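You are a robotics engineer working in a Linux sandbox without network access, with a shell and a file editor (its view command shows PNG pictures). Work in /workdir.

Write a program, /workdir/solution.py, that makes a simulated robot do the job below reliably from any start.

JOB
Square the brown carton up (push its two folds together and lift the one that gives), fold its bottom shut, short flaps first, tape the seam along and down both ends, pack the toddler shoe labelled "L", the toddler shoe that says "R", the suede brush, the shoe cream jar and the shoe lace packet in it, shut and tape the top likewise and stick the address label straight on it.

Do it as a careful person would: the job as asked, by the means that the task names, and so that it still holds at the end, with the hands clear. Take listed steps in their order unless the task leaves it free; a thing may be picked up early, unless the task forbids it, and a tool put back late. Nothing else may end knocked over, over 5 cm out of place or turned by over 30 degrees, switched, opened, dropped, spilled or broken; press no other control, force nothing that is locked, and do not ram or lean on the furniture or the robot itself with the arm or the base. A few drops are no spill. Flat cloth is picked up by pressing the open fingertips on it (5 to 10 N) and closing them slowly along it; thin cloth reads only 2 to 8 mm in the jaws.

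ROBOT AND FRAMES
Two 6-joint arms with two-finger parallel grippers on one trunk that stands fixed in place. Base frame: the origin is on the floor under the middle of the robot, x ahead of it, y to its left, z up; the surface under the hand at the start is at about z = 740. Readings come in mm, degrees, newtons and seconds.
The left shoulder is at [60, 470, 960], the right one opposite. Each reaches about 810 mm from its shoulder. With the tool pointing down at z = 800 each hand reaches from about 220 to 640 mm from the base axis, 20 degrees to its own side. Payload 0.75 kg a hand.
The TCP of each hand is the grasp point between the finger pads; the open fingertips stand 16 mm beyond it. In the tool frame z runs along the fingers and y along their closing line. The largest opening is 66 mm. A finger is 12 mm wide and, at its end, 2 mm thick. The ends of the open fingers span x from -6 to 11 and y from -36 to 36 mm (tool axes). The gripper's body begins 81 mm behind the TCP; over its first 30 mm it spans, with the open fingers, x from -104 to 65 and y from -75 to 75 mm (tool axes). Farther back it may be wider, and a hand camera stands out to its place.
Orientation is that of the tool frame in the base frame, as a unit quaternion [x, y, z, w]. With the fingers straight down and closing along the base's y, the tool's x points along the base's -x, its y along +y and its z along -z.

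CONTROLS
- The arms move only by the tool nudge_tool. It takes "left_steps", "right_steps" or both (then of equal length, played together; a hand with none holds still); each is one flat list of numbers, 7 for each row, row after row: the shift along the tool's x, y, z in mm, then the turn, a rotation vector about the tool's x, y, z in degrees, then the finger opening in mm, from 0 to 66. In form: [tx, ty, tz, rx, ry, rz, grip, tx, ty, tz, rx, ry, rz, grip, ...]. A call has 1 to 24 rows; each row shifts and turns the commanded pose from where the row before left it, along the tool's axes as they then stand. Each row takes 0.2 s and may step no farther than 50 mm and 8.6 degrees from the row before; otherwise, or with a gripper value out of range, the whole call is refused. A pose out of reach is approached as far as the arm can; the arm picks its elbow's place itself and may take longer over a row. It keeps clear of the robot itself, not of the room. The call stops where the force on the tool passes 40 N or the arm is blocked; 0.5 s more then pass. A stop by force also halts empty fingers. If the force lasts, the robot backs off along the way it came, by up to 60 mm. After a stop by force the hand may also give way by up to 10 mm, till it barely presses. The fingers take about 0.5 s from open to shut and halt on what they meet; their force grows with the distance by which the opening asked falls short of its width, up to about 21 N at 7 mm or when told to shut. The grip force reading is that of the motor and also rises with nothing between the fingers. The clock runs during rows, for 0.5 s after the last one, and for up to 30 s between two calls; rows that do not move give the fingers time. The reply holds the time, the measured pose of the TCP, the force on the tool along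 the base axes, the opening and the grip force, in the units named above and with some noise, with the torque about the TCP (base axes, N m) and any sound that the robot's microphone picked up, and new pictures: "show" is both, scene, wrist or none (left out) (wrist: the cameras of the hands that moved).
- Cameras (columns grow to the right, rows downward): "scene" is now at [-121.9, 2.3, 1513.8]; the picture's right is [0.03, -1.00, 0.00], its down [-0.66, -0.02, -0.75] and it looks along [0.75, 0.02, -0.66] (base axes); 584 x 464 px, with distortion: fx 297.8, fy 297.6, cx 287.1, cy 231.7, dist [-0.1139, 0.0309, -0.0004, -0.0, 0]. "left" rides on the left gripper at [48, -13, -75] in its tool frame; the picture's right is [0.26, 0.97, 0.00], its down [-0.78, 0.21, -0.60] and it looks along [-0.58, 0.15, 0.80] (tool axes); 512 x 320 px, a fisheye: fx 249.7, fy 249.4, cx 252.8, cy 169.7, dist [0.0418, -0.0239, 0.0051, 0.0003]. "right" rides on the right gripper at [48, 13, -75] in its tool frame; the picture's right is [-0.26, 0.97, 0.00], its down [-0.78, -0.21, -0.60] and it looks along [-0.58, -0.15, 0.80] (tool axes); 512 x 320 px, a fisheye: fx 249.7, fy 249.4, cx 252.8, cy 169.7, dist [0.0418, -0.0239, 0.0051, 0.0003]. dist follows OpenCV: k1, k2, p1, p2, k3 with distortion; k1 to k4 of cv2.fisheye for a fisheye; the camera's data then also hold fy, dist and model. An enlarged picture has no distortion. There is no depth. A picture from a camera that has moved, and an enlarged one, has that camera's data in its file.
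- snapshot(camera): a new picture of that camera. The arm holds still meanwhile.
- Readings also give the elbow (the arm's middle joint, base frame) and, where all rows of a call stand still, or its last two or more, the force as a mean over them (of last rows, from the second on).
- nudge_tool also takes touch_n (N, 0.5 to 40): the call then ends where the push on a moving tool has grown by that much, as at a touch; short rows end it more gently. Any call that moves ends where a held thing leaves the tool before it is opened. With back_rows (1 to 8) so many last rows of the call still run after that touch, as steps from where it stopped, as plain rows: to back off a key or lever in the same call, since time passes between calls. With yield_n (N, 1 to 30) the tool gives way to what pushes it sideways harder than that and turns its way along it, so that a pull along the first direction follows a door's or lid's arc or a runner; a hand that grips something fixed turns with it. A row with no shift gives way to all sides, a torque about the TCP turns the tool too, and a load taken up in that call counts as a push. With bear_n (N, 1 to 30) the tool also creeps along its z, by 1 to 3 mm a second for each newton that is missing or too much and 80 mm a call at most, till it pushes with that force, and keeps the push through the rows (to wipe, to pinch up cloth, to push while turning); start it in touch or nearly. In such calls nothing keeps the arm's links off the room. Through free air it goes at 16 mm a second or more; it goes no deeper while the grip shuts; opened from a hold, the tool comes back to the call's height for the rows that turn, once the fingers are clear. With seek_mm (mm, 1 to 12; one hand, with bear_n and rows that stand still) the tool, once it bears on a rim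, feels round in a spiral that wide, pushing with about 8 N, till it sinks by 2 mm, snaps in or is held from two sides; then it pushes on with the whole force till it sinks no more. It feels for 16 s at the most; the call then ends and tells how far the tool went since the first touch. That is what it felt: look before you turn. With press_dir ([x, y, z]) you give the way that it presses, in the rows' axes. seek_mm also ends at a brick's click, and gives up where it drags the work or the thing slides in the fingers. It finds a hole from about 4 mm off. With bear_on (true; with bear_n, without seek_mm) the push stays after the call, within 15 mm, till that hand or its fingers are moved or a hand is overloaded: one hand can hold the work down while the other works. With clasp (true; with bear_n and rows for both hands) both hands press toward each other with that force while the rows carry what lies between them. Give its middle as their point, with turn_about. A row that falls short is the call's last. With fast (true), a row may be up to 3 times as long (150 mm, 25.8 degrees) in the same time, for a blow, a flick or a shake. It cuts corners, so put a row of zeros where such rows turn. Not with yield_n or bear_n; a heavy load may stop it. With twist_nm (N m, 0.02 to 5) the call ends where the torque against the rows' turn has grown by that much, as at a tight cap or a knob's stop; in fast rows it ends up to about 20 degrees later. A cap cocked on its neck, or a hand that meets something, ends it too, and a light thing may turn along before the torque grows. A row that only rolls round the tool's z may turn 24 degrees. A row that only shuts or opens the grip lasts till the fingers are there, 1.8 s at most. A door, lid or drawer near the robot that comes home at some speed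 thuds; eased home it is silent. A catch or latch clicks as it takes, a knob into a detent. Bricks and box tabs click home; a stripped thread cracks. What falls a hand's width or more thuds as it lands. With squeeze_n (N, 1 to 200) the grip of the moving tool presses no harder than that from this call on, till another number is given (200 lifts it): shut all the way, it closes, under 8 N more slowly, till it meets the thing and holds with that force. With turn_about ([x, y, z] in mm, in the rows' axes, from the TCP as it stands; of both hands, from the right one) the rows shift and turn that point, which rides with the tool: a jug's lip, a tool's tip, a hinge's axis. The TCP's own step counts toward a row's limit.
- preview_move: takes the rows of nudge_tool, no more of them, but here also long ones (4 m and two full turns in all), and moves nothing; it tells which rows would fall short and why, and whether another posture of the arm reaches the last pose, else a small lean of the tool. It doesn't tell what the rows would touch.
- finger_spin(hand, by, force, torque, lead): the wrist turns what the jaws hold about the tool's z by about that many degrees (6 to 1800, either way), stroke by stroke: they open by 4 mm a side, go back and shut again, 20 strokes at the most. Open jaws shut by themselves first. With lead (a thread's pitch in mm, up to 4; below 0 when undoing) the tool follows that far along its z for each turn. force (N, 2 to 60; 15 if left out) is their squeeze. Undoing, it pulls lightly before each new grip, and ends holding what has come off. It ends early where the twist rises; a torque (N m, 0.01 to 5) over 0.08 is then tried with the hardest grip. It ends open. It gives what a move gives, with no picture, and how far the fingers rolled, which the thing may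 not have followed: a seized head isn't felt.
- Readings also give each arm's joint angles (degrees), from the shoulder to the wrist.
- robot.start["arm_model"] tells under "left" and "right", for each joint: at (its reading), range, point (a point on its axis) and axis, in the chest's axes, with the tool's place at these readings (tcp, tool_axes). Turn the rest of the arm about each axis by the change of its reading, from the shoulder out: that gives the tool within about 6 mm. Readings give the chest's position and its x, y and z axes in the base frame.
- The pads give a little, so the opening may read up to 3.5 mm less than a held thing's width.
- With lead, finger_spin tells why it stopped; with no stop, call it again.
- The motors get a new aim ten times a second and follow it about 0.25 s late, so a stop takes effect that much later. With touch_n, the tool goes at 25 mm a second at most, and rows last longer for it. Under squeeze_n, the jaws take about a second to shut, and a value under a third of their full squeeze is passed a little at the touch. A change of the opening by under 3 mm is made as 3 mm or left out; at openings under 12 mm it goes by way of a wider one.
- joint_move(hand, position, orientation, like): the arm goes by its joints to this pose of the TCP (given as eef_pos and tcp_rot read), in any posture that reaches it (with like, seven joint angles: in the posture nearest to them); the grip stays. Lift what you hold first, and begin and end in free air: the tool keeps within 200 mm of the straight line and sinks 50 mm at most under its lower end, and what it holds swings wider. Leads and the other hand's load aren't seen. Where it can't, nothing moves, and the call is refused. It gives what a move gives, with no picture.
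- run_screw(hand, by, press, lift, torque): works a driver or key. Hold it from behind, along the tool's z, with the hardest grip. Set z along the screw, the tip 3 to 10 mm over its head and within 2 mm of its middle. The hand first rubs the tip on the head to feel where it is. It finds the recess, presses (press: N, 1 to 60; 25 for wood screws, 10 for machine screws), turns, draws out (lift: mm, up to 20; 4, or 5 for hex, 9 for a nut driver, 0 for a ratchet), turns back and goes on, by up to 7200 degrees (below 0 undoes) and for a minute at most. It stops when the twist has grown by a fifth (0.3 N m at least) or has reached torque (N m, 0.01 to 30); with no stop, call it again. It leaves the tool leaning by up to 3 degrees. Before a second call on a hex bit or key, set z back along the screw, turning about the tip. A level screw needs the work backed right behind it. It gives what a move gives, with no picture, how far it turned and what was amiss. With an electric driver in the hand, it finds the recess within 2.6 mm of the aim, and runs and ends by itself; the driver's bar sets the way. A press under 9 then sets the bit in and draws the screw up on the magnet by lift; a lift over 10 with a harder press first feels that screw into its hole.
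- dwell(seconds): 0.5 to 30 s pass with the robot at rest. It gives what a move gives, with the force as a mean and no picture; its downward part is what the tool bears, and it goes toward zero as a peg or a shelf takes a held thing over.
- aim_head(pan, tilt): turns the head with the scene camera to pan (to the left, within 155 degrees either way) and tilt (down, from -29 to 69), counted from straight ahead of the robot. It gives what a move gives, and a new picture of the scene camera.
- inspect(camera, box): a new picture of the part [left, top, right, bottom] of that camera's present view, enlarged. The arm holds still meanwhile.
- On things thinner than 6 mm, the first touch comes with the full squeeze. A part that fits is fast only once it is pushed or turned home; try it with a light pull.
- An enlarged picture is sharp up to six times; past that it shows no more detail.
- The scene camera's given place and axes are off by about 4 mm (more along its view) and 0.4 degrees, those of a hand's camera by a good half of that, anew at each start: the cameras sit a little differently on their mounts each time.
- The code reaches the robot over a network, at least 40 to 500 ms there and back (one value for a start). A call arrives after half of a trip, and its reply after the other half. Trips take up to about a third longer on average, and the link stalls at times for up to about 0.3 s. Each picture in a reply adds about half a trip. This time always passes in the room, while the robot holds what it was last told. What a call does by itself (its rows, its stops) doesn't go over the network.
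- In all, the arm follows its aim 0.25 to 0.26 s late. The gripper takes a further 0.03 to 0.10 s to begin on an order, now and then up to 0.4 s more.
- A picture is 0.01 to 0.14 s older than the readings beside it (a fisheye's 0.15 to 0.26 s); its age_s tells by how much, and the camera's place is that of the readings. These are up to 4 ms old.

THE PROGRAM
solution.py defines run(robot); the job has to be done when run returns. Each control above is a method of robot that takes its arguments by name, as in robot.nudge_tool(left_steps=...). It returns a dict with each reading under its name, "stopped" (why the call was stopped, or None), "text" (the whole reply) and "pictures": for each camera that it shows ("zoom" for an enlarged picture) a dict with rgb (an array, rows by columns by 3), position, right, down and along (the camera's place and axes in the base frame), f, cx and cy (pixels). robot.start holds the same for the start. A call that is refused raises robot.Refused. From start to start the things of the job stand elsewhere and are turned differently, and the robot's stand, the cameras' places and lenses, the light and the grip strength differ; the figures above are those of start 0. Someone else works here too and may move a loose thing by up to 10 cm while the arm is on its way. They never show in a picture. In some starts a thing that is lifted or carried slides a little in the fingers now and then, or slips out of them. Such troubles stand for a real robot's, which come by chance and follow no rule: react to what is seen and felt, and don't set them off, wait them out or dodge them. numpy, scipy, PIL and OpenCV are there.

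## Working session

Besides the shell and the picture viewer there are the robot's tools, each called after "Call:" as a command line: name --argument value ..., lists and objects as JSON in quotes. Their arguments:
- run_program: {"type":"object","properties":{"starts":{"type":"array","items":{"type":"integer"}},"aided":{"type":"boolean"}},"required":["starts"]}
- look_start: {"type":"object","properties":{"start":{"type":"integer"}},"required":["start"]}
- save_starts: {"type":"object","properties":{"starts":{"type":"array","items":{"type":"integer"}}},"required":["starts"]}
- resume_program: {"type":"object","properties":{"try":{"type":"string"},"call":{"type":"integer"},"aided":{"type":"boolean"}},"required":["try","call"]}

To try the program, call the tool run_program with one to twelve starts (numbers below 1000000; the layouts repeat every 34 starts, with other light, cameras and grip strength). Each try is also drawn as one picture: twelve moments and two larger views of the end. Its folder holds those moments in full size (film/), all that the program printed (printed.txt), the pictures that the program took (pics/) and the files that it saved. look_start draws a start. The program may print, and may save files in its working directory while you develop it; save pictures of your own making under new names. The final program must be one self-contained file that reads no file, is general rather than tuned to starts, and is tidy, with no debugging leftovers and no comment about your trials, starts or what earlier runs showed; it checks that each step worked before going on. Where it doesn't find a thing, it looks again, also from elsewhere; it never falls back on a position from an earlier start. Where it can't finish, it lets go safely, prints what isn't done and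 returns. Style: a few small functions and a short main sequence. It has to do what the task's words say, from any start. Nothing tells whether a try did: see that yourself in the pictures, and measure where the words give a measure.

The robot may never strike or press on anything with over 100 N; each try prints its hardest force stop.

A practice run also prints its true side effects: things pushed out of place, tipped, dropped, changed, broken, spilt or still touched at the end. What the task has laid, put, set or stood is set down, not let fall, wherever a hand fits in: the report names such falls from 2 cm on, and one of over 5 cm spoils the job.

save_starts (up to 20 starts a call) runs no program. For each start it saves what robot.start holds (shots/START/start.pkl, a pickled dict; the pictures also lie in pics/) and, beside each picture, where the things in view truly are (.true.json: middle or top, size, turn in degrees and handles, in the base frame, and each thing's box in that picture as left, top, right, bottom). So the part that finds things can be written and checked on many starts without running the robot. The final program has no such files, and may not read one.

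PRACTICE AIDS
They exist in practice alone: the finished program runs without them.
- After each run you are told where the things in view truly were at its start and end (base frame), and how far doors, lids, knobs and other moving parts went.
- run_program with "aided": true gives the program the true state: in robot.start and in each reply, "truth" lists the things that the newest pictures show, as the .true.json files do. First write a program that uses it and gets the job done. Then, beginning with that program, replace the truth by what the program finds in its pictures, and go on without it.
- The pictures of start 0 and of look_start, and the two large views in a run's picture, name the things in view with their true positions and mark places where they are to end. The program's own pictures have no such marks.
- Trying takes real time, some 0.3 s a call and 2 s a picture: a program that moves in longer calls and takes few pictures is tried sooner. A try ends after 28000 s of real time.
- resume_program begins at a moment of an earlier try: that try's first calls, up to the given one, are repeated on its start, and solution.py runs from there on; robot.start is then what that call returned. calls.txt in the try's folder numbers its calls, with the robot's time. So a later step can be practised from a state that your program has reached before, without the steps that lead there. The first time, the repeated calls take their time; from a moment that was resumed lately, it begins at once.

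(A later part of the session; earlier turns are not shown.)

Call:
run_program --starts '[6801,6802,6803,6804,6805,6806,6807,6808,6809,6810]'

```text
start 6801: the program ran to its end; ended at 594 s after 321 calls; force stops 0; side effects: pc shoe r was dropped, not set down; toddler shoe was let fall 10 cm into its place; picture: runs/139_start6801/film.png
truly, at the start (base frame, mm): toddler shoe middle [421.0, 335.0, 762.0], turned 0.0 degrees; brown carton inside top [446.0, 50.0, 828.0], turned -90.0 degrees; toddler shoe middle [442.0, 242.0, 762.0], turned -177.0 degrees; suede brush middle [556.0, 344.0, 754.0], turned 0.0 degrees; shoe cream jar middle [688.0, 317.0, 759.0], turned -165.0 degrees; shoe lace packet middle [557.0, 415.0, 751.0], turned 34.0 degrees; address label middle [561.0, -500.0, 815.0], turned -90.0 degrees; brown carton back bottom flap middle [397.0, -120.0, 752.0], turned to 0.0 degrees (shut 90.0, open 0.0); brown carton front bottom flap middle [397.0, 50.0, 742.0], turned to 0.0 degrees (shut 90.0, open 0.0); brown carton back wall middle [491.0, -120.0, 752.0], turned to 178.0 degrees (shut 90.0, open 0.0); brown carton left bottom flap middle [401.0, 85.0, 749.0], turned to 0.0 degrees (shut 90.0, open 0.0); brown carton left wall middle [491.0, 85.0, 749.0], turned to 2.0 degrees (shut 90.0, open 0.0); brown carton back top flap middle [585.0, -120.0, 752.0], turned to 0.0 degrees (shut 90.0, open 0.0); brown carton front top flap middle [585.0, 50.0, 742.0], turned to 0.0 degrees (shut 90.0, open 0.0); brown carton left top flap middle [581.0, 85.0, 749.0], turned to 0.0 degrees (shut 90.0, open 0.0); red tape gun middle [505.0, -348.0, 769.0], turned 5.0 degrees
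truly, at the end (base frame, mm): brown carton middle [346.0, -89.0, 792.0], turned 153.0 degrees; toddler shoe middle [421.0, 335.0, 762.0], turned 0.0 degrees; brown carton inside top [385.0, -11.0, 748.0], turned 153.0 degrees; toddler shoe middle [549.0, 253.0, 759.0], turned 5.0 degrees; suede brush middle [557.0, 345.0, 754.0], turned 0.0 degrees; shoe cream jar middle [688.0, 317.0, 759.0], turned -165.0 degrees; shoe lace packet middle [557.0, 415.0, 751.0], turned 34.0 degrees; address label middle [561.0, -500.0, 815.0], turned -90.0 degrees; red tape gun middle [504.0, -344.0, 769.0], turned 5.0 degrees; label feeder middle [587.0, -500.0, 777.0], turned -90.0 degrees; brown carton front top flap middle [346.0, -89.0, 886.0], turned to 0.4 degrees (shut 90.0, open 0.0)
truly, parts that move: brown carton back bottom flap turns from 90 (shut) to 0 (open) degrees: 0 at the start, -2.5 to 90.3 on the way, 90.2 at the end; brown carton front bottom flap turns from 90 (shut) to 0 (open) degrees: 0 at the start, -2 to 90.3 on the way, 90.1 at the end; brown carton back wall turns from 90 (shut) to 0 (open) degrees: 178 at the start, 87.9 to 178 on the way, 92.3 at the end; brown carton left bottom flap turns from 90 (shut) to 0 (open) degrees: 0 at the start, 0 to 119.1 on the way, 89.9 at the end; brown carton left wall turns from 90 (shut) to 0 (open) degrees: 2 at the start, 2 to 92.1 on the way, 87.7 at the end; brown carton back top flap turns from 90 (shut) to 0 (open) degrees: 0 at the start, 0 to 3 on the way, 1.4 at the end; brown carton front top flap turns from 90 (shut) to 0 (open) degrees: 0 at the start, -2.4 to 3.3 on the way, 0.4 at the end; brown carton left top flap turns from 90 (shut) to 0 (open) degrees: 0 at the start, 0 to 0 on the way, 0 at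 the end
Trouble while trying to pack the first thing: stopped (left hand): the held thing left the tool; the commanded pose is now the measured one
Trouble while trying to pack the first thing: not to be found: shoe
Trouble while trying to pack the first thing: not to be found: shoe
Trouble while trying to pack the first thing: not to be found: shoe
Trouble while trying to pack the first thing: not to be found: shoe
Not done: pack the first thing; pack the second thing; pack the third thing; pack the fourth thing; pack the fifth thing; fold the short flaps of the top; fold a long flap of the top; fold the last flap of the top; tape the top; fetch the label; stick the label on; press the label down

start 6802: the program ran to its end; ended at 838 s after 462 calls; force stops 0; side effects: none; picture: runs/139_start6802/film.png
truly, at the start (base frame, mm): brown carton middle [345.0, 90.0, 742.0], turned -76.0 degrees; toddler shoe middle [372.0, 405.0, 762.0], turned -15.0 degrees; brown carton inside top [302.0, 79.0, 828.0], turned -76.0 degrees; toddler shoe middle [340.0, 291.0, 762.0], turned -21.0 degrees; suede brush middle [561.0, 193.0, 754.0], turned 132.0 degrees; shoe cream jar middle [507.0, 426.0, 759.0], turned 123.0 degrees; shoe lace packet middle [598.0, 304.0, 751.0], turned 82.0 degrees; address label middle [431.0, -476.0, 815.0], turned -77.0 degrees; brown carton back wall middle [385.0, -75.0, 752.0], turned to 178.0 degrees (shut 90.0, open 0.0); brown carton back bottom flap middle [294.0, -97.0, 752.0], turned to 0.0 degrees (shut 90.0, open 0.0); brown carton back top flap middle [476.0, -53.0, 752.0], turned to 0.0 degrees (shut 90.0, open 0.0); brown carton front bottom flap middle [254.0, 68.0, 742.0], turned to 0.0 degrees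 (shut 90.0, open 0.0); brown carton left wall middle [337.0, 124.0, 749.0], turned to 2.0 degrees (shut 90.0, open 0.0); brown carton left bottom flap middle [250.0, 103.0, 749.0], turned to 0.0 degrees (shut 90.0, open 0.0); brown carton front top flap middle [437.0, 112.0, 742.0], turned to 0.0 degrees (shut 90.0, open 0.0); brown carton left top flap middle [424.0, 145.0, 749.0], turned to 0.0 degrees (shut 90.0, open 0.0)
truly, at the end (base frame, mm): brown carton middle [375.0, -108.0, 792.0], turned 151.0 degrees; suede brush middle [330.0, -53.0, 761.0], turned -32.0 degrees; shoe lace packet middle [351.0, -5.0, 758.0], turned -29.0 degrees; address label middle [402.0, -71.0, 845.0], turned -118.0 degrees; label feeder middle [456.0, -471.0, 777.0], turned -77.0 degrees; red tape gun middle [473.0, -290.0, 769.0], turned -7.0 degrees
truly, parts that move: brown carton back wall turns from 90 (shut) to 0 (open) degrees: 178 at the start, 88.1 to 178 on the way, 92.3 at the end; brown carton back bottom flap turns from 90 (shut) to 0 (open) degrees: 0 at the start, -2.5 to 90.3 on the way, 90 at the end; brown carton back top flap turns from 90 (shut) to 0 (open) degrees: 0 at the start, 0 to 90.3 on the way, 90.2 at the end; brown carton front bottom flap turns from 90 (shut) to 0 (open) degrees: 0 at the start, -1.9 to 90.3 on the way, 90 at the end; brown carton left wall turns from 90 (shut) to 0 (open) degrees: 2 at the start, 2 to 91.9 on the way, 87.7 at the end; brown carton left bottom flap turns from 90 (shut) to 0 (open) degrees: 0 at the start, 0 to 118.1 on the way, 89.7 at the end; brown carton front top flap turns from 90 (shut) to 0 (open) degrees: 0 at the start, -2.4 to 90.3 on the way, 90.2 at the end; brown carton left top flap turns from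 90 (shut) to 0 (open) degrees: 0 at the start, 0 to 120 on the way, 89.9 at the end
Trouble while trying to pack the fifth thing: the packet is not in the fingers
All done.

start 6803: the program ran to its end; ended at 918 s after 497 calls; force stops 0; side effects: none; picture: runs/139_start6803/film.png
truly, at the start (base frame, mm): toddler shoe middle [528.0, 391.0, 762.0], turned -32.0 degrees; brown carton inside top [381.0, 58.0, 828.0], turned -85.0 degrees; toddler shoe middle [398.0, 285.0, 762.0], turned -4.0 degrees; suede brush middle [543.0, 229.0, 754.0], turned 167.0 degrees; shoe cream jar middle [646.0, 191.0, 759.0], turned 45.0 degrees; shoe lace packet middle [730.0, 299.0, 751.0], turned -54.0 degrees; address label middle [584.0, -510.0, 815.0], turned -126.0 degrees; brown carton back bottom flap middle [346.0, -115.0, 752.0], turned to 0.0 degrees (shut 90.0, open 0.0); brown carton front bottom flap middle [331.0, 54.0, 742.0], turned to 0.0 degrees (shut 90.0, open 0.0); brown carton back wall middle [439.0, -107.0, 752.0], turned to 178.0 degrees (shut 90.0, open 0.0); brown carton left bottom flap middle [332.0, 89.0, 749.0], turned to 0.0 degrees (shut 90.0, open 0.0); brown carton left wall middle [422.0, 97.0, 749.0], turned to 2.0 degrees (shut 90.0, open 0.0); brown carton back top flap middle [533.0, -100.0, 752.0], turned to 0.0 degrees (shut 90.0, open 0.0); brown carton front top flap middle [518.0, 70.0, 742.0], turned to 0.0 degrees (shut 90.0, open 0.0); brown carton left top flap middle [512.0, 104.0, 749.0], turned to 0.0 degrees (shut 90.0, open 0.0); red tape gun middle [496.0, -353.0, 769.0], turned 0.0 degrees
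truly, at the end (base frame, mm): brown carton middle [375.0, -103.0, 792.0], turned 151.0 degrees; brown carton inside top [417.0, -28.0, 748.0], turned 151.0 degrees; suede brush middle [327.0, -46.0, 761.0], turned 144.0 degrees; shoe lace packet middle [353.0, -5.0, 758.0], turned 151.0 degrees; address label middle [397.0, -66.0, 845.0], turned -118.0 degrees; red tape gun middle [499.0, -347.0, 769.0], turned 0.0 degrees; label feeder middle [605.0, -526.0, 777.0], turned -126.0 degrees
truly, parts that move: brown carton back bottom flap turns from 90 (shut) to 0 (open) degrees: 0 at the start, -2.5 to 90.3 on the way, 90 at the end; brown carton front bottom flap turns from 90 (shut) to 0 (open) degrees: 0 at the start, -2 to 90.3 on the way, 90 at the end; brown carton back wall turns from 90 (shut) to 0 (open) degrees: 178 at the start, 88.7 to 178 on the way, 92.3 at the end; brown carton left bottom flap turns from 90 (shut) to 0 (open) degrees: 0 at the start, -0.2 to 119.1 on the way, 89.7 at the end; brown carton left wall turns from 90 (shut) to 0 (open) degrees: 2 at the start, 2 to 91.3 on the way, 87.7 at the end; brown carton back top flap turns from 90 (shut) to 0 (open) degrees: 0 at the start, 0 to 90.3 on the way, 90.1 at the end; brown carton front top flap turns from 90 (shut) to 0 (open) degrees: 0 at the start, -2.2 to 90.3 on the way, 90.2 at the end; brown carton left top flap turns from 90 (shut) to 0 (open) degrees: 0 at the start, 0 to 119 on the way, 89.9 at the end
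Trouble while trying to pack the second thing: the other shoe is not where it was
All done.

start 6804: the program ran to its end; ended at 894 s after 485 calls; force stops 0; side effects: none; picture: runs/139_start6804/film.png
truly, at the start (base frame, mm): brown carton middle [379.0, 73.0, 742.0], turned -84.0 degrees; toddler shoe middle [437.0, 443.0, 762.0], turned 31.0 degrees; brown carton inside top [335.0, 69.0, 828.0], turned -84.0 degrees; toddler shoe middle [357.0, 272.0, 762.0], turned 12.0 degrees; suede brush middle [537.0, 288.0, 754.0], turned -42.0 degrees; shoe cream jar middle [568.0, 186.0, 759.0], turned 160.0 degrees; shoe lace packet middle [672.0, 328.0, 751.0], turned 176.0 degrees; address label middle [438.0, -504.0, 815.0], turned -74.0 degrees; brown carton back bottom flap middle [304.0, -105.0, 752.0], turned to 0.0 degrees (shut 90.0, open 0.0); brown carton back wall middle [397.0, -96.0, 752.0], turned to 178.0 degrees (shut 90.0, open 0.0); brown carton front bottom flap middle [286.0, 63.0, 742.0], turned to 0.0 degrees (shut 90.0, open 0.0); brown carton left bottom flap middle [286.0, 99.0, 749.0], turned to 0.0 degrees (shut 90.0, open 0.0); brown carton left wall middle [375.0, 108.0, 749.0], turned to 2.0 degrees (shut 90.0, open 0.0); brown carton left top flap middle [465.0, 118.0, 749.0], turned to 0.0 degrees (shut 90.0, open 0.0); brown carton back top flap middle [490.0, -86.0, 752.0], turned to 0.0 degrees (shut 90.0, open 0.0); brown carton front top flap middle [473.0, 83.0, 742.0], turned to 0.0 degrees (shut 90.0, open 0.0)
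truly, at the end (base frame, mm): brown carton middle [378.0, -114.0, 792.0], turned 151.0 degrees; suede brush middle [329.0, -53.0, 761.0], turned -31.0 degrees; shoe lace packet middle [356.0, -17.0, 758.0], turned -28.0 degrees; address label middle [416.0, -64.0, 845.0], turned -30.0 degrees; label feeder middle [463.0, -497.0, 777.0], turned -74.0 degrees; red tape gun middle [541.0, -314.0, 769.0], turned 2.0 degrees
truly, parts that move: brown carton back bottom flap turns from 90 (shut) to 0 (open) degrees: 0 at the start, -2.5 to 90.3 on the way, 90 at the end; brown carton back wall turns from 90 (shut) to 0 (open) degrees: 178 at the start, 88.5 to 178 on the way, 92.3 at the end; brown carton front bottom flap turns from 90 (shut) to 0 (open) degrees: 0 at the start, -2 to 90.3 on the way, 90 at the end; brown carton left bottom flap turns from 90 (shut) to 0 (open) degrees: 0 at the start, 0 to 118.9 on the way, 89.7 at the end; brown carton left wall turns from 90 (shut) to 0 (open) degrees: 2 at the start, 2 to 91.5 on the way, 87.7 at the end; brown carton left top flap turns from 90 (shut) to 0 (open) degrees: 0 at the start, 0 to 119.4 on the way, 89.9 at the end; brown carton back top flap turns from 90 (shut) to 0 (open) degrees: 0 at the start, 0 to 90.3 on the way, 90.2 at the end; brown carton front top flap turns from 90 (shut) to 0 (open) degrees: 0 at the start, -2.2 to 90.3 on the way, 90.2 at the end
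All done.

start 6805: the program ran to its end; ended at 826 s after 462 calls; force stops 0; side effects: none; picture: runs/139_start6805/film.png
truly, at the start (base frame, mm): brown carton middle [441.0, 200.0, 742.0], turned -90.0 degrees; toddler shoe middle [371.0, 485.0, 762.0], turned 0.0 degrees; brown carton inside top [396.0, 200.0, 828.0], turned -90.0 degrees; toddler shoe middle [508.0, 403.0, 762.0], turned 88.0 degrees; suede brush middle [619.0, 366.0, 754.0], turned -153.0 degrees; shoe cream jar middle [494.0, 570.0, 759.0], turned 88.0 degrees; shoe lace packet middle [649.0, 442.0, 751.0], turned -176.0 degrees; address label middle [511.0, -350.0, 815.0], turned -90.0 degrees; brown carton back bottom flap middle [347.0, 30.0, 752.0], turned to 0.0 degrees (shut 90.0, open 0.0); brown carton back wall middle [441.0, 30.0, 752.0], turned to 178.0 degrees (shut 90.0, open 0.0); brown carton back top flap middle [535.0, 30.0, 752.0], turned to 0.0 degrees (shut 90.0, open 0.0); brown carton front bottom flap middle [347.0, 200.0, 742.0], turned to 0.0 degrees (shut 90.0, open 0.0); red tape gun middle [455.0, -198.0, 769.0], turned 5.0 degrees; brown carton left bottom flap middle [351.0, 235.0, 749.0], turned to 0.0 degrees (shut 90.0, open 0.0); brown carton left wall middle [441.0, 235.0, 749.0], turned to 2.0 degrees (shut 90.0, open 0.0); brown carton left top flap middle [531.0, 235.0, 749.0], turned to 0.0 degrees (shut 90.0, open 0.0)
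truly, at the end (base frame, mm): brown carton middle [373.0, -79.0, 792.0], turned 152.0 degrees; suede brush middle [324.0, -19.0, 761.0], turned -30.0 degrees; shoe lace packet middle [347.0, 20.0, 758.0], turned 150.0 degrees; address label middle [409.0, -45.0, 845.0], turned -118.0 degrees; label feeder middle [537.0, -350.0, 777.0], turned -90.0 degrees
truly, parts that move: brown carton back bottom flap turns from 90 (shut) to 0 (open) degrees: 0 at the start, -2.5 to 90.3 on the way, 90 at the end; brown carton back wall turns from 90 (shut) to 0 (open) degrees: 178 at the start, 88.4 to 178 on the way, 92.3 at the end; brown carton back top flap turns from 90 (shut) to 0 (open) degrees: 0 at the start, -0.1 to 90.3 on the way, 90.1 at the end; brown carton front bottom flap turns from 90 (shut) to 0 (open) degrees: 0 at the start, -2.1 to 90.3 on the way, 90 at the end; brown carton left bottom flap turns from 90 (shut) to 0 (open) degrees: 0 at the start, 0 to 117.1 on the way, 89.7 at the end; brown carton left wall turns from 90 (shut) to 0 (open) degrees: 2 at the start, 2 to 91.7 on the way, 87.7 at the end; brown carton left top flap turns from 90 (shut) to 0 (open) degrees: 0 at the start, 0 to 118.5 on the way, 89.9 at the end; brown carton front top flap turns from 90 (shut) to 0 (open) degrees: 0 at the start, -3 to 90.3 on the way, 90.2 at the end
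All done.

start 6806: the program ran to its end; ended at 1011 s after 533 calls; force stops 0; side effects: none; picture: runs/139_start6806/film.png
truly, at the start (base frame, mm): brown carton middle [395.0, 35.0, 742.0], turned -105.0 degrees; toddler shoe middle [336.0, 232.0, 762.0], turned -6.0 degrees; brown carton inside top [352.0, 46.0, 828.0], turned -105.0 degrees; toddler shoe middle [511.0, 264.0, 762.0], turned 8.0 degrees; suede brush middle [564.0, 72.0, 754.0], turned 70.0 degrees; shoe cream jar middle [408.0, 382.0, 759.0], turned -106.0 degrees; shoe lace packet middle [690.0, 264.0, 751.0], turned 150.0 degrees; address label middle [557.0, -560.0, 815.0], turned -104.0 degrees; brown carton back wall middle [352.0, -130.0, 752.0], turned to 178.0 degrees (shut 90.0, open 0.0); brown carton back bottom flap middle [261.0, -106.0, 752.0], turned to 0.0 degrees (shut 90.0, open 0.0); brown carton back top flap middle [442.0, -154.0, 752.0], turned to 0.0 degrees (shut 90.0, open 0.0); brown carton front bottom flap middle [304.0, 59.0, 742.0], turned to 0.0 degrees (shut 90.0, open 0.0); brown carton left wall middle [404.0, 69.0, 749.0], turned to 2.0 degrees (shut 90.0, open 0.0); brown carton front top flap middle [486.0, 11.0, 742.0], turned to 0.0 degrees (shut 90.0, open 0.0); brown carton left bottom flap middle [317.0, 92.0, 749.0], turned to 0.0 degrees (shut 90.0, open 0.0); brown carton left top flap middle [491.0, 46.0, 749.0], turned to 0.0 degrees (shut 90.0, open 0.0)
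truly, at the end (base frame, mm): brown carton middle [371.0, -110.0, 792.0], turned 151.0 degrees; suede brush middle [356.0, 4.0, 761.0], turned -29.0 degrees; shoe cream jar middle [339.0, -60.0, 766.0], turned -136.0 degrees; address label middle [396.0, -72.0, 845.0], turned -117.0 degrees; red tape gun middle [442.0, -359.0, 769.0], turned 17.0 degrees; fan grille middle [398.0, 708.0, 752.0], turned -90.0 degrees; timer knob middle [483.0, 658.0, 750.0], turned -140.0 degrees; label feeder middle [582.0, -566.0, 777.0], turned -104.0 degrees; shoe nozzle middle [534.0, 731.0, 789.0], turned -82.0 degrees
truly, parts that move: brown carton back wall turns from 90 (shut) to 0 (open) degrees: 178 at the start, 88.4 to 178 on the way, 92.3 at the end; brown carton back bottom flap turns from 90 (shut) to 0 (open) degrees: 0 at the start, -2.5 to 90.3 on the way, 90 at the end; brown carton back top flap turns from 90 (shut) to 0 (open) degrees: 0 at the start, 0 to 90.3 on the way, 90.1 at the end; brown carton front bottom flap turns from 90 (shut) to 0 (open) degrees: 0 at the start, -1.9 to 90.3 on the way, 90 at the end; brown carton left wall turns from 90 (shut) to 0 (open) degrees: 2 at the start, 2 to 91.6 on the way, 87.7 at the end; brown carton front top flap turns from 90 (shut) to 0 (open) degrees: 0 at the start, -3 to 90.3 on the way, 90.2 at the end; brown carton left bottom flap turns from 90 (shut) to 0 (open) degrees: 0 at the start, 0 to 120.5 on the way, 89.7 at the end; brown carton left top flap turns from 90 (shut) to 0 (open) degrees: 0 at the start, 0 to 118.5 on the way, 89.9 at the end
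All done.

start 6807: the program ran to its end; ended at 596 s after 350 calls; force stops 4, the hardest at 40 N; side effects: pc gun on the floor; picture: runs/139_start6807/film.png
truly, at the start (base frame, mm): toddler shoe middle [371.0, 485.0, 762.0], turned 0.0 degrees; brown carton inside top [396.0, 200.0, 828.0], turned -90.0 degrees; toddler shoe middle [330.0, 391.0, 762.0], turned -23.0 degrees; suede brush middle [506.0, 379.0, 754.0], turned -109.0 degrees; shoe cream jar middle [595.0, 498.0, 759.0], turned -172.0 degrees; shoe lace packet middle [680.0, 501.0, 751.0], turned -179.0 degrees; address label middle [511.0, -350.0, 815.0], turned -90.0 degrees; brown carton back bottom flap middle [347.0, 30.0, 752.0], turned to 0.0 degrees (shut 90.0, open 0.0); brown carton back wall middle [441.0, 30.0, 752.0], turned to 178.0 degrees (shut 90.0, open 0.0); brown carton back top flap middle [535.0, 30.0, 752.0], turned to 0.0 degrees (shut 90.0, open 0.0); brown carton front bottom flap middle [347.0, 200.0, 742.0], turned to 0.0 degrees (shut 90.0, open 0.0); red tape gun middle [455.0, -198.0, 769.0], turned 5.0 degrees; brown carton left bottom flap middle [351.0, 235.0, 749.0], turned to 0.0 degrees (shut 90.0, open 0.0); brown carton left wall middle [441.0, 235.0, 749.0], turned to 2.0 degrees (shut 90.0, open 0.0); brown carton front top flap middle [535.0, 200.0, 742.0], turned to 0.0 degrees (shut 90.0, open 0.0); brown carton left top flap middle [531.0, 235.0, 749.0], turned to 0.0 degrees (shut 90.0, open 0.0)
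truly, at the end (base frame, mm): brown carton middle [330.0, -59.0, 876.0], turned -27.0 degrees; toddler shoe middle [371.0, 485.0, 762.0], turned 0.0 degrees; brown carton inside top [369.0, 18.0, 921.0], turned -27.0 degrees; toddler shoe middle [330.0, 391.0, 762.0], turned -23.0 degrees; suede brush middle [504.0, 381.0, 754.0], turned -109.0 degrees; shoe cream jar middle [595.0, 498.0, 759.0], turned -172.0 degrees; shoe lace packet middle [680.0, 501.0, 751.0], turned -179.0 degrees; address label middle [511.0, -350.0, 815.0], turned -90.0 degrees; label feeder middle [537.0, -350.0, 777.0], turned -90.0 degrees
truly, parts that move: brown carton back bottom flap turns from 90 (shut) to 0 (open) degrees: 0 at the start, -4.7 to 90.3 on the way, 90.1 at the end; brown carton back wall turns from 90 (shut) to 0 (open) degrees: 178 at the start, 84 to 178 on the way, 92.3 at the end; brown carton back top flap turns from 90 (shut) to 0 (open) degrees: 0 at the start, -0.5 to 2.5 on the way, -0.5 at the end; brown carton front bottom flap turns from 90 (shut) to 0 (open) degrees: 0 at the start, -1.4 to 90.3 on the way, 90.3 at the end; brown carton left bottom flap turns from 90 (shut) to 0 (open) degrees: 0 at the start, -0.7 to 120.1 on the way, 90 at the end; brown carton left wall turns from 90 (shut) to 0 (open) degrees: 2 at the start, 2 to 96 on the way, 87.7 at the end; brown carton front top flap turns from 90 (shut) to 0 (open) degrees: 0 at the start, -3.4 to 1.8 on the way, 1.3 at the end; brown carton left top flap turns from 90 (shut) to 0 (open) degrees: 0 at the start, 0 to 1.5 on the way, 1.1 at the end
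Trouble while trying to tape the bottom: stopped in row 5 (right hand): the force on the tool passed its limit at 40 N (the readings are from after the stop); the commanded pose is now the measured one
Trouble while trying to tape the bottom: the gun is not where it was
Trouble while trying to tape the bottom: not to be found: gun
Trouble while trying to tape the bottom: not to be found: gun
Trouble while trying to tape the bottom: not to be found: gun
Trouble while trying to put the tape gun back: not to be found: gun
Trouble while trying to put the tape gun back: not to be found: gun
Trouble while trying to put the tape gun back: not to be found: gun
Trouble while trying to put the tape gun back: not to be found: gun
Trouble while trying to put the tape gun back: not to be found: gun
Not done: tape the bottom; turn the carton over; pack the first thing; pack the second thing; pack the third thing; pack the fourth thing; pack the fifth thing; fold the short flaps of the top; fold a long flap of the top; fold the last flap of the top; tape the top; fetch the label; stick the label on; press the label down; put the tape gun back

start 6808: the program ran to its end; ended at 897 s after 460 calls; force stops 0; side effects: none; picture: runs/139_start6808/film.png
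truly, at the start (base frame, mm): toddler shoe middle [421.0, 435.0, 762.0], turned 0.0 degrees; toddler shoe middle [421.0, 345.0, 762.0], turned 0.0 degrees; suede brush middle [459.0, 537.0, 754.0], turned -103.0 degrees; shoe cream jar middle [709.0, 463.0, 759.0], turned 49.0 degrees; shoe lace packet middle [643.0, 372.0, 751.0], turned 168.0 degrees; address label middle [561.0, -400.0, 815.0], turned -90.0 degrees; brown carton back bottom flap middle [397.0, -20.0, 752.0], turned to 0.0 degrees (shut 90.0, open 0.0); brown carton front bottom flap middle [397.0, 150.0, 742.0], turned to 0.0 degrees (shut 90.0, open 0.0); brown carton left bottom flap middle [401.0, 185.0, 749.0], turned to 0.0 degrees (shut 90.0, open 0.0); brown carton back wall middle [491.0, -20.0, 752.0], turned to 178.0 degrees (shut 90.0, open 0.0); brown carton left wall middle [491.0, 185.0, 749.0], turned to 2.0 degrees (shut 90.0, open 0.0); brown carton back top flap middle [585.0, -20.0, 752.0], turned to 0.0 degrees (shut 90.0, open 0.0); brown carton front top flap middle [585.0, 150.0, 742.0], turned to 0.0 degrees (shut 90.0, open 0.0); brown carton left top flap middle [581.0, 185.0, 749.0], turned to 0.0 degrees (shut 90.0, open 0.0); red tape gun middle [505.0, -248.0, 769.0], turned 5.0 degrees
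truly, at the end (base frame, mm): brown carton middle [360.0, -83.0, 792.0], turned 149.0 degrees; suede brush middle [312.0, -23.0, 761.0], turned 148.0 degrees; shoe cream jar middle [358.0, 18.0, 766.0], turned 159.0 degrees; address label middle [398.0, -52.0, 845.0], turned -120.0 degrees; label feeder middle [587.0, -400.0, 777.0], turned -90.0 degrees
truly, parts that move: brown carton back bottom flap turns from 90 (shut) to 0 (open) degrees: 0 at the start, -2.6 to 90.3 on the way, 90 at the end; brown carton front bottom flap turns from 90 (shut) to 0 (open) degrees: 0 at the start, -2.1 to 90.3 on the way, 90 at the end; brown carton left bottom flap turns from 90 (shut) to 0 (open) degrees: 0 at the start, 0 to 120.5 on the way, 89.7 at the end; brown carton back wall turns from 90 (shut) to 0 (open) degrees: 178 at the start, 88.2 to 178 on the way, 92.3 at the end; brown carton left wall turns from 90 (shut) to 0 (open) degrees: 2 at the start, 2 to 91.8 on the way, 87.7 at the end; brown carton back top flap turns from 90 (shut) to 0 (open) degrees: 0 at the start, -0.1 to 90.3 on the way, 90.1 at the end; brown carton front top flap turns from 90 (shut) to 0 (open) degrees: 0 at the start, -2 to 90.4 on the way, 90.2 at the end; brown carton left top flap turns from 90 (shut) to 0 (open) degrees: 0 at the start, 0 to 120.2 on the way, 89.9 at the end
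All done.

start 6809: the program ran to its end; ended at 803 s after 457 calls; force stops 0; side effects: none; picture: runs/139_start6809/film.png
truly, at the start (base frame, mm): toddler shoe middle [421.0, 435.0, 762.0], turned 0.0 degrees; brown carton inside top [446.0, 150.0, 828.0], turned -90.0 degrees; toddler shoe middle [421.0, 345.0, 762.0], turned 0.0 degrees; suede brush middle [604.0, 336.0, 754.0], turned 19.0 degrees; shoe cream jar middle [395.0, 525.0, 759.0], turned -80.0 degrees; shoe lace packet middle [614.0, 521.0, 751.0], turned -98.0 degrees; address label middle [561.0, -400.0, 815.0], turned -90.0 degrees; brown carton back bottom flap middle [397.0, -20.0, 752.0], turned to 0.0 degrees (shut 90.0, open 0.0); brown carton back wall middle [491.0, -20.0, 752.0], turned to 178.0 degrees (shut 90.0, open 0.0); brown carton front bottom flap middle [397.0, 150.0, 742.0], turned to 0.0 degrees (shut 90.0, open 0.0); brown carton left bottom flap middle [401.0, 185.0, 749.0], turned to 0.0 degrees (shut 90.0, open 0.0); brown carton back top flap middle [585.0, -20.0, 752.0], turned to 0.0 degrees (shut 90.0, open 0.0); brown carton left wall middle [491.0, 185.0, 749.0], turned to 2.0 degrees (shut 90.0, open 0.0); red tape gun middle [505.0, -248.0, 769.0], turned 5.0 degrees; brown carton front top flap middle [585.0, 150.0, 742.0], turned to 0.0 degrees (shut 90.0, open 0.0); brown carton left top flap middle [581.0, 185.0, 749.0], turned to 0.0 degrees (shut 90.0, open 0.0)
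truly, at the end (base frame, mm): brown carton middle [371.0, -109.0, 792.0], turned 150.0 degrees; suede brush middle [321.0, -52.0, 761.0], turned 146.0 degrees; shoe lace packet middle [348.0, -7.0, 758.0], turned -32.0 degrees; address label middle [395.0, -73.0, 845.0], turned -120.0 degrees; label feeder middle [587.0, -400.0, 777.0], turned -90.0 degrees
truly, parts that move: brown carton back bottom flap turns from 90 (shut) to 0 (open) degrees: 0 at the start, -2.5 to 90.3 on the way, 90 at the end; brown carton back wall turns from 90 (shut) to 0 (open) degrees: 178 at the start, 87.9 to 178 on the way, 92.3 at the end; brown carton front bottom flap turns from 90 (shut) to 0 (open) degrees: 0 at the start, -2 to 90.3 on the way, 90 at the end; brown carton left bottom flap turns from 90 (shut) to 0 (open) degrees: 0 at the start, 0 to 117.9 on the way, 89.7 at the end; brown carton back top flap turns from 90 (shut) to 0 (open) degrees: 0 at the start, 0 to 90.3 on the way, 90.2 at the end; brown carton left wall turns from 90 (shut) to 0 (open) degrees: 2 at the start, 2 to 92.1 on the way, 87.7 at the end; brown carton front top flap turns from 90 (shut) to 0 (open) degrees: 0 at the start, -2.2 to 90.3 on the way, 90.2 at the end; brown carton left top flap turns from 90 (shut) to 0 (open) degrees: 0 at the start, 0 to 118.4 on the way, 89.9 at the end
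All done.

start 6810: the program ran to its end; ended at 932 s after 506 calls; force stops 0; side effects: none; picture: runs/139_start6810/film.png
truly, at the start (base frame, mm): toddler shoe middle [371.0, 285.0, 762.0], turned 0.0 degrees; brown carton inside top [396.0, 0.0, 828.0], turned -90.0 degrees; toddler shoe middle [371.0, 195.0, 762.0], turned 0.0 degrees; suede brush middle [623.0, 100.0, 754.0], turned 63.0 degrees; shoe cream jar middle [675.0, 202.0, 759.0], turned -39.0 degrees; shoe lace packet middle [554.0, 365.0, 751.0], turned -57.0 degrees; address label middle [511.0, -550.0, 815.0], turned -90.0 degrees; brown carton left bottom flap middle [351.0, 35.0, 749.0], turned to 0.0 degrees (shut 90.0, open 0.0); brown carton front bottom flap middle [347.0, 0.0, 742.0], turned to 0.0 degrees (shut 90.0, open 0.0); brown carton left wall middle [441.0, 35.0, 749.0], turned to 2.0 degrees (shut 90.0, open 0.0); brown carton back bottom flap middle [347.0, -170.0, 752.0], turned to 0.0 degrees (shut 90.0, open 0.0); brown carton back wall middle [441.0, -170.0, 752.0], turned to 178.0 degrees (shut 90.0, open 0.0); brown carton left top flap middle [531.0, 35.0, 749.0], turned to 0.0 degrees (shut 90.0, open 0.0); brown carton front top flap middle [535.0, 0.0, 742.0], turned to 0.0 degrees (shut 90.0, open 0.0); brown carton back top flap middle [535.0, -170.0, 752.0], turned to 0.0 degrees (shut 90.0, open 0.0)
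truly, at the end (base frame, mm): brown carton middle [340.0, -119.0, 792.0], turned 145.0 degrees; suede brush middle [326.0, -14.0, 761.0], turned 145.0 degrees; shoe lace packet middle [299.0, -56.0, 758.0], turned 143.0 degrees; address label middle [377.0, -68.0, 845.0], turned -34.0 degrees; red tape gun middle [454.0, -394.0, 769.0], turned 5.0 degrees; label feeder middle [537.0, -550.0, 777.0], turned -90.0 degrees; fan grille middle [448.0, 708.0, 752.0], turned -90.0 degrees; timer knob middle [533.0, 658.0, 750.0], turned -140.0 degrees
truly, parts that move: brown carton left bottom flap turns from 90 (shut) to 0 (open) degrees: 0 at the start, 0 to 120.3 on the way, 89.7 at the end; brown carton front bottom flap turns from 90 (shut) to 0 (open) degrees: 0 at the start, -2 to 90.3 on the way, 90 at the end; brown carton left wall turns from 90 (shut) to 0 (open) degrees: 2 at the start, 2 to 90.9 on the way, 87.7 at the end; brown carton back bottom flap turns from 90 (shut) to 0 (open) degrees: 0 at the start, -2.6 to 90.3 on the way, 90 at the end; brown carton back wall turns from 90 (shut) to 0 (open) degrees: 178 at the start, 89.1 to 178 on the way, 92.3 at the end; brown carton left top flap turns from 90 (shut) to 0 (open) degrees: 0 at the start, 0 to 122.5 on the way, 90 at the end; brown carton front top flap turns from 90 (shut) to 0 (open) degrees: 0 at the start, -2.8 to 90.3 on the way, 90.2 at the end; brown carton back top flap turns from 90 (shut) to 0 (open) degrees: 0 at the start, 0 to 90.3 on the way, 90.2 at the end
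All done.
```

View /workdir/runs/139_start6807/film.png

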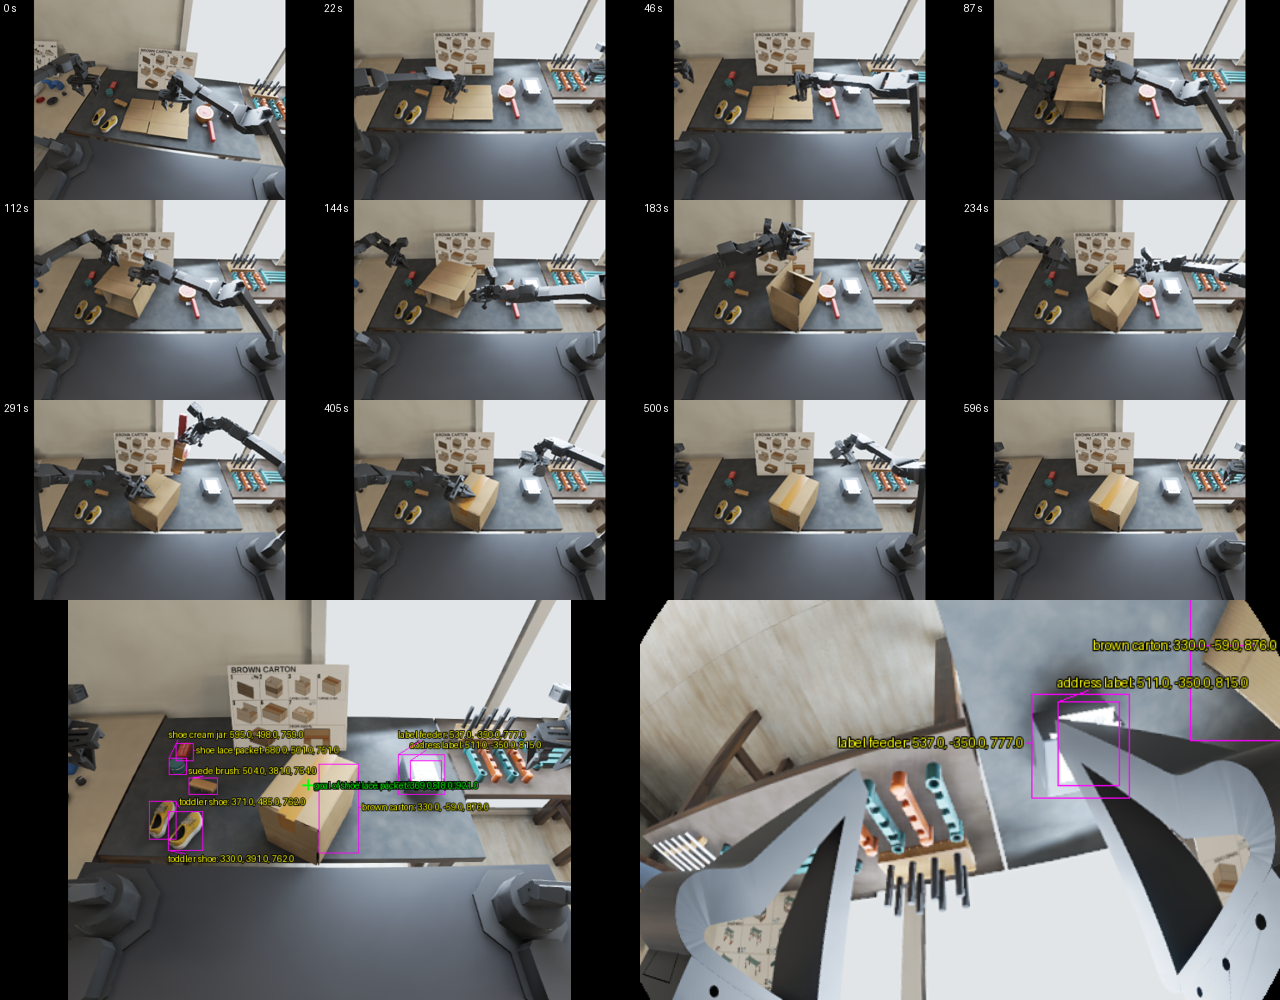

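View /workdir/runs/139_start6801/film.png

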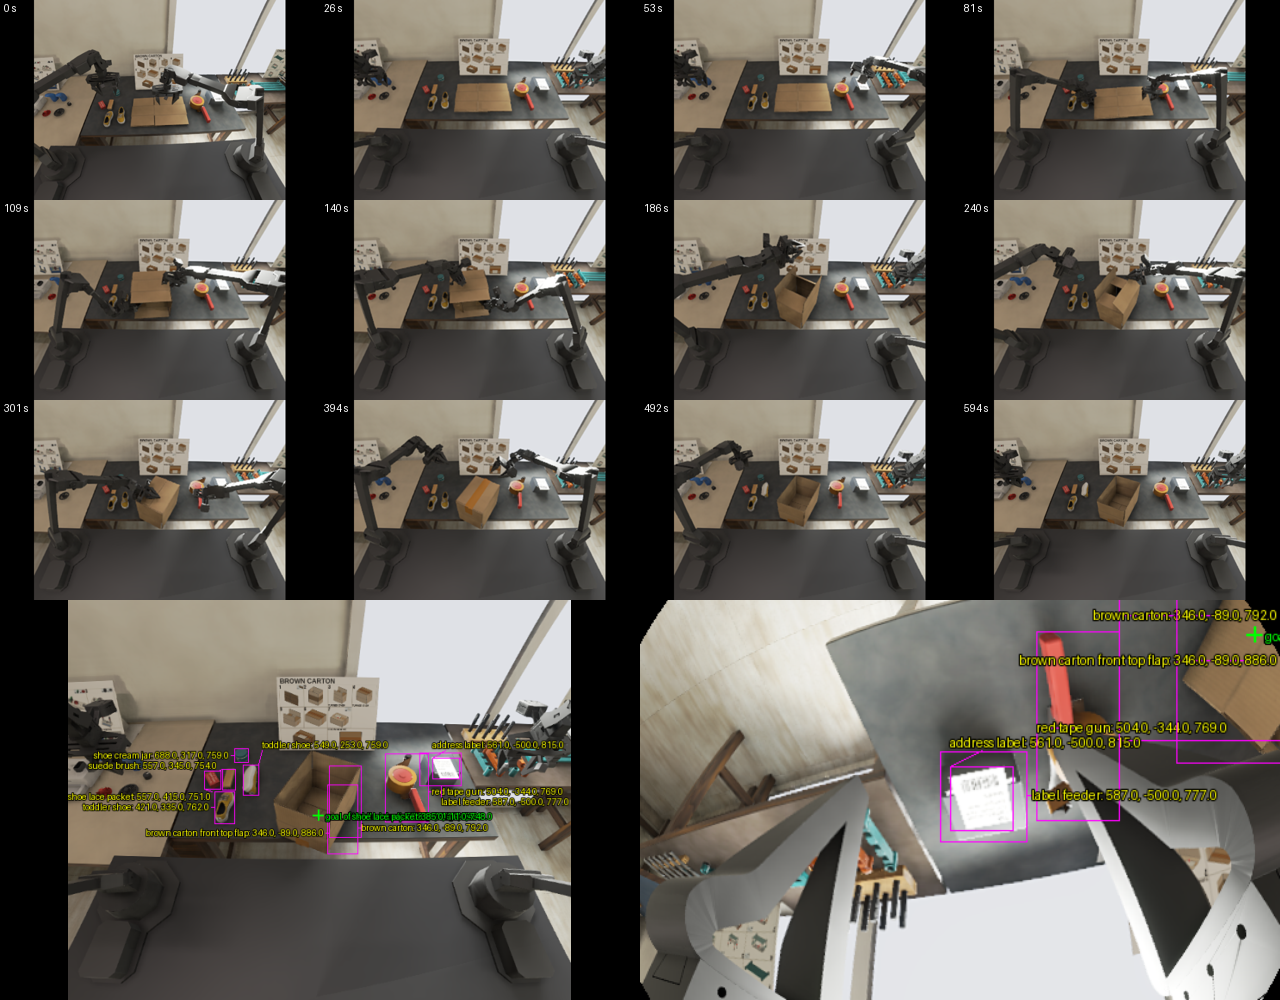

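```bash
cd /workdir; ls runs/139_start6807 ; ls runs/139_start6807/pics | grep png | tr '\n' ' '; grep -n -i "stop\|force\|thud" runs/139_start6807/calls.txt | cut -c1-200 | head -20; sed -n 1,3p runs/139_start6807/calls.txt | cut -c1-200
```

```text
calls.txt
film
film.png
pics
printed.txt
solution.py
000_left.png 000_right.png 000_scene.png 003_scene.png 004_zoom.png 005_zoom.png 007_left.png 010_left.png 016_left.png 018_left.png 021_left.png 025_right.png 028_right.png 031_right.png 035_right.png 039_right.png 041_zoom.png 043_zoom.png 044_zoom.png 046_right.png 050_zoom.png 062_zoom.png 067_zoom.png 070_zoom.png 080_zoom.png 089_zoom.png 091_zoom.png 100_zoom.png 103_zoom.png 110_zoom.png 126_zoom.png 131_zoom.png 140_zoom.png 148_zoom.png 161_zoom.png 166_zoom.png 175_zoom.png 177_right.png 189_right.png 195_right.png 204_right.png 222_zoom.png 226_zoom.png 236_zoom.png 239_zoom.png 248_zoom.png 251_right.png 257_zoom.png 258_zoom.png 260_right.png 262_right.png 264_right.png 266_right.png 268_right.png 274_zoom.png 275_zoom.png 277_right.png 279_right.png 281_right.png 283_right.png 285_right.png 291_zoom.png 292_zoom.png 294_right.png 296_right.png 298_right.png 300_right.png 302_right.png 312_zoom.png 314_right.png 316_right.png 318_right.png 320_right.png 322_right.png 328_zoom.png 329_zoom.png 331_right.png 333_right.png 335_right.png 337_right.png 339_right.png 345_zoom.png 346_zoom.png 348_right.png 350_right.png 352_right.png 354_right.png 356_right.png 361_zoom.png 362_zoom.png 364_right.png 367_right.png 369_right.png 371_right.png 373_right.png 378_zoom.png 379_zoom.png 381_right.png 383_right.png 385_right.png 387_right.png 390_right.png 1 1.1 s joint_move
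2 3.5 s joint_move
3 4.6 s aim_head
```

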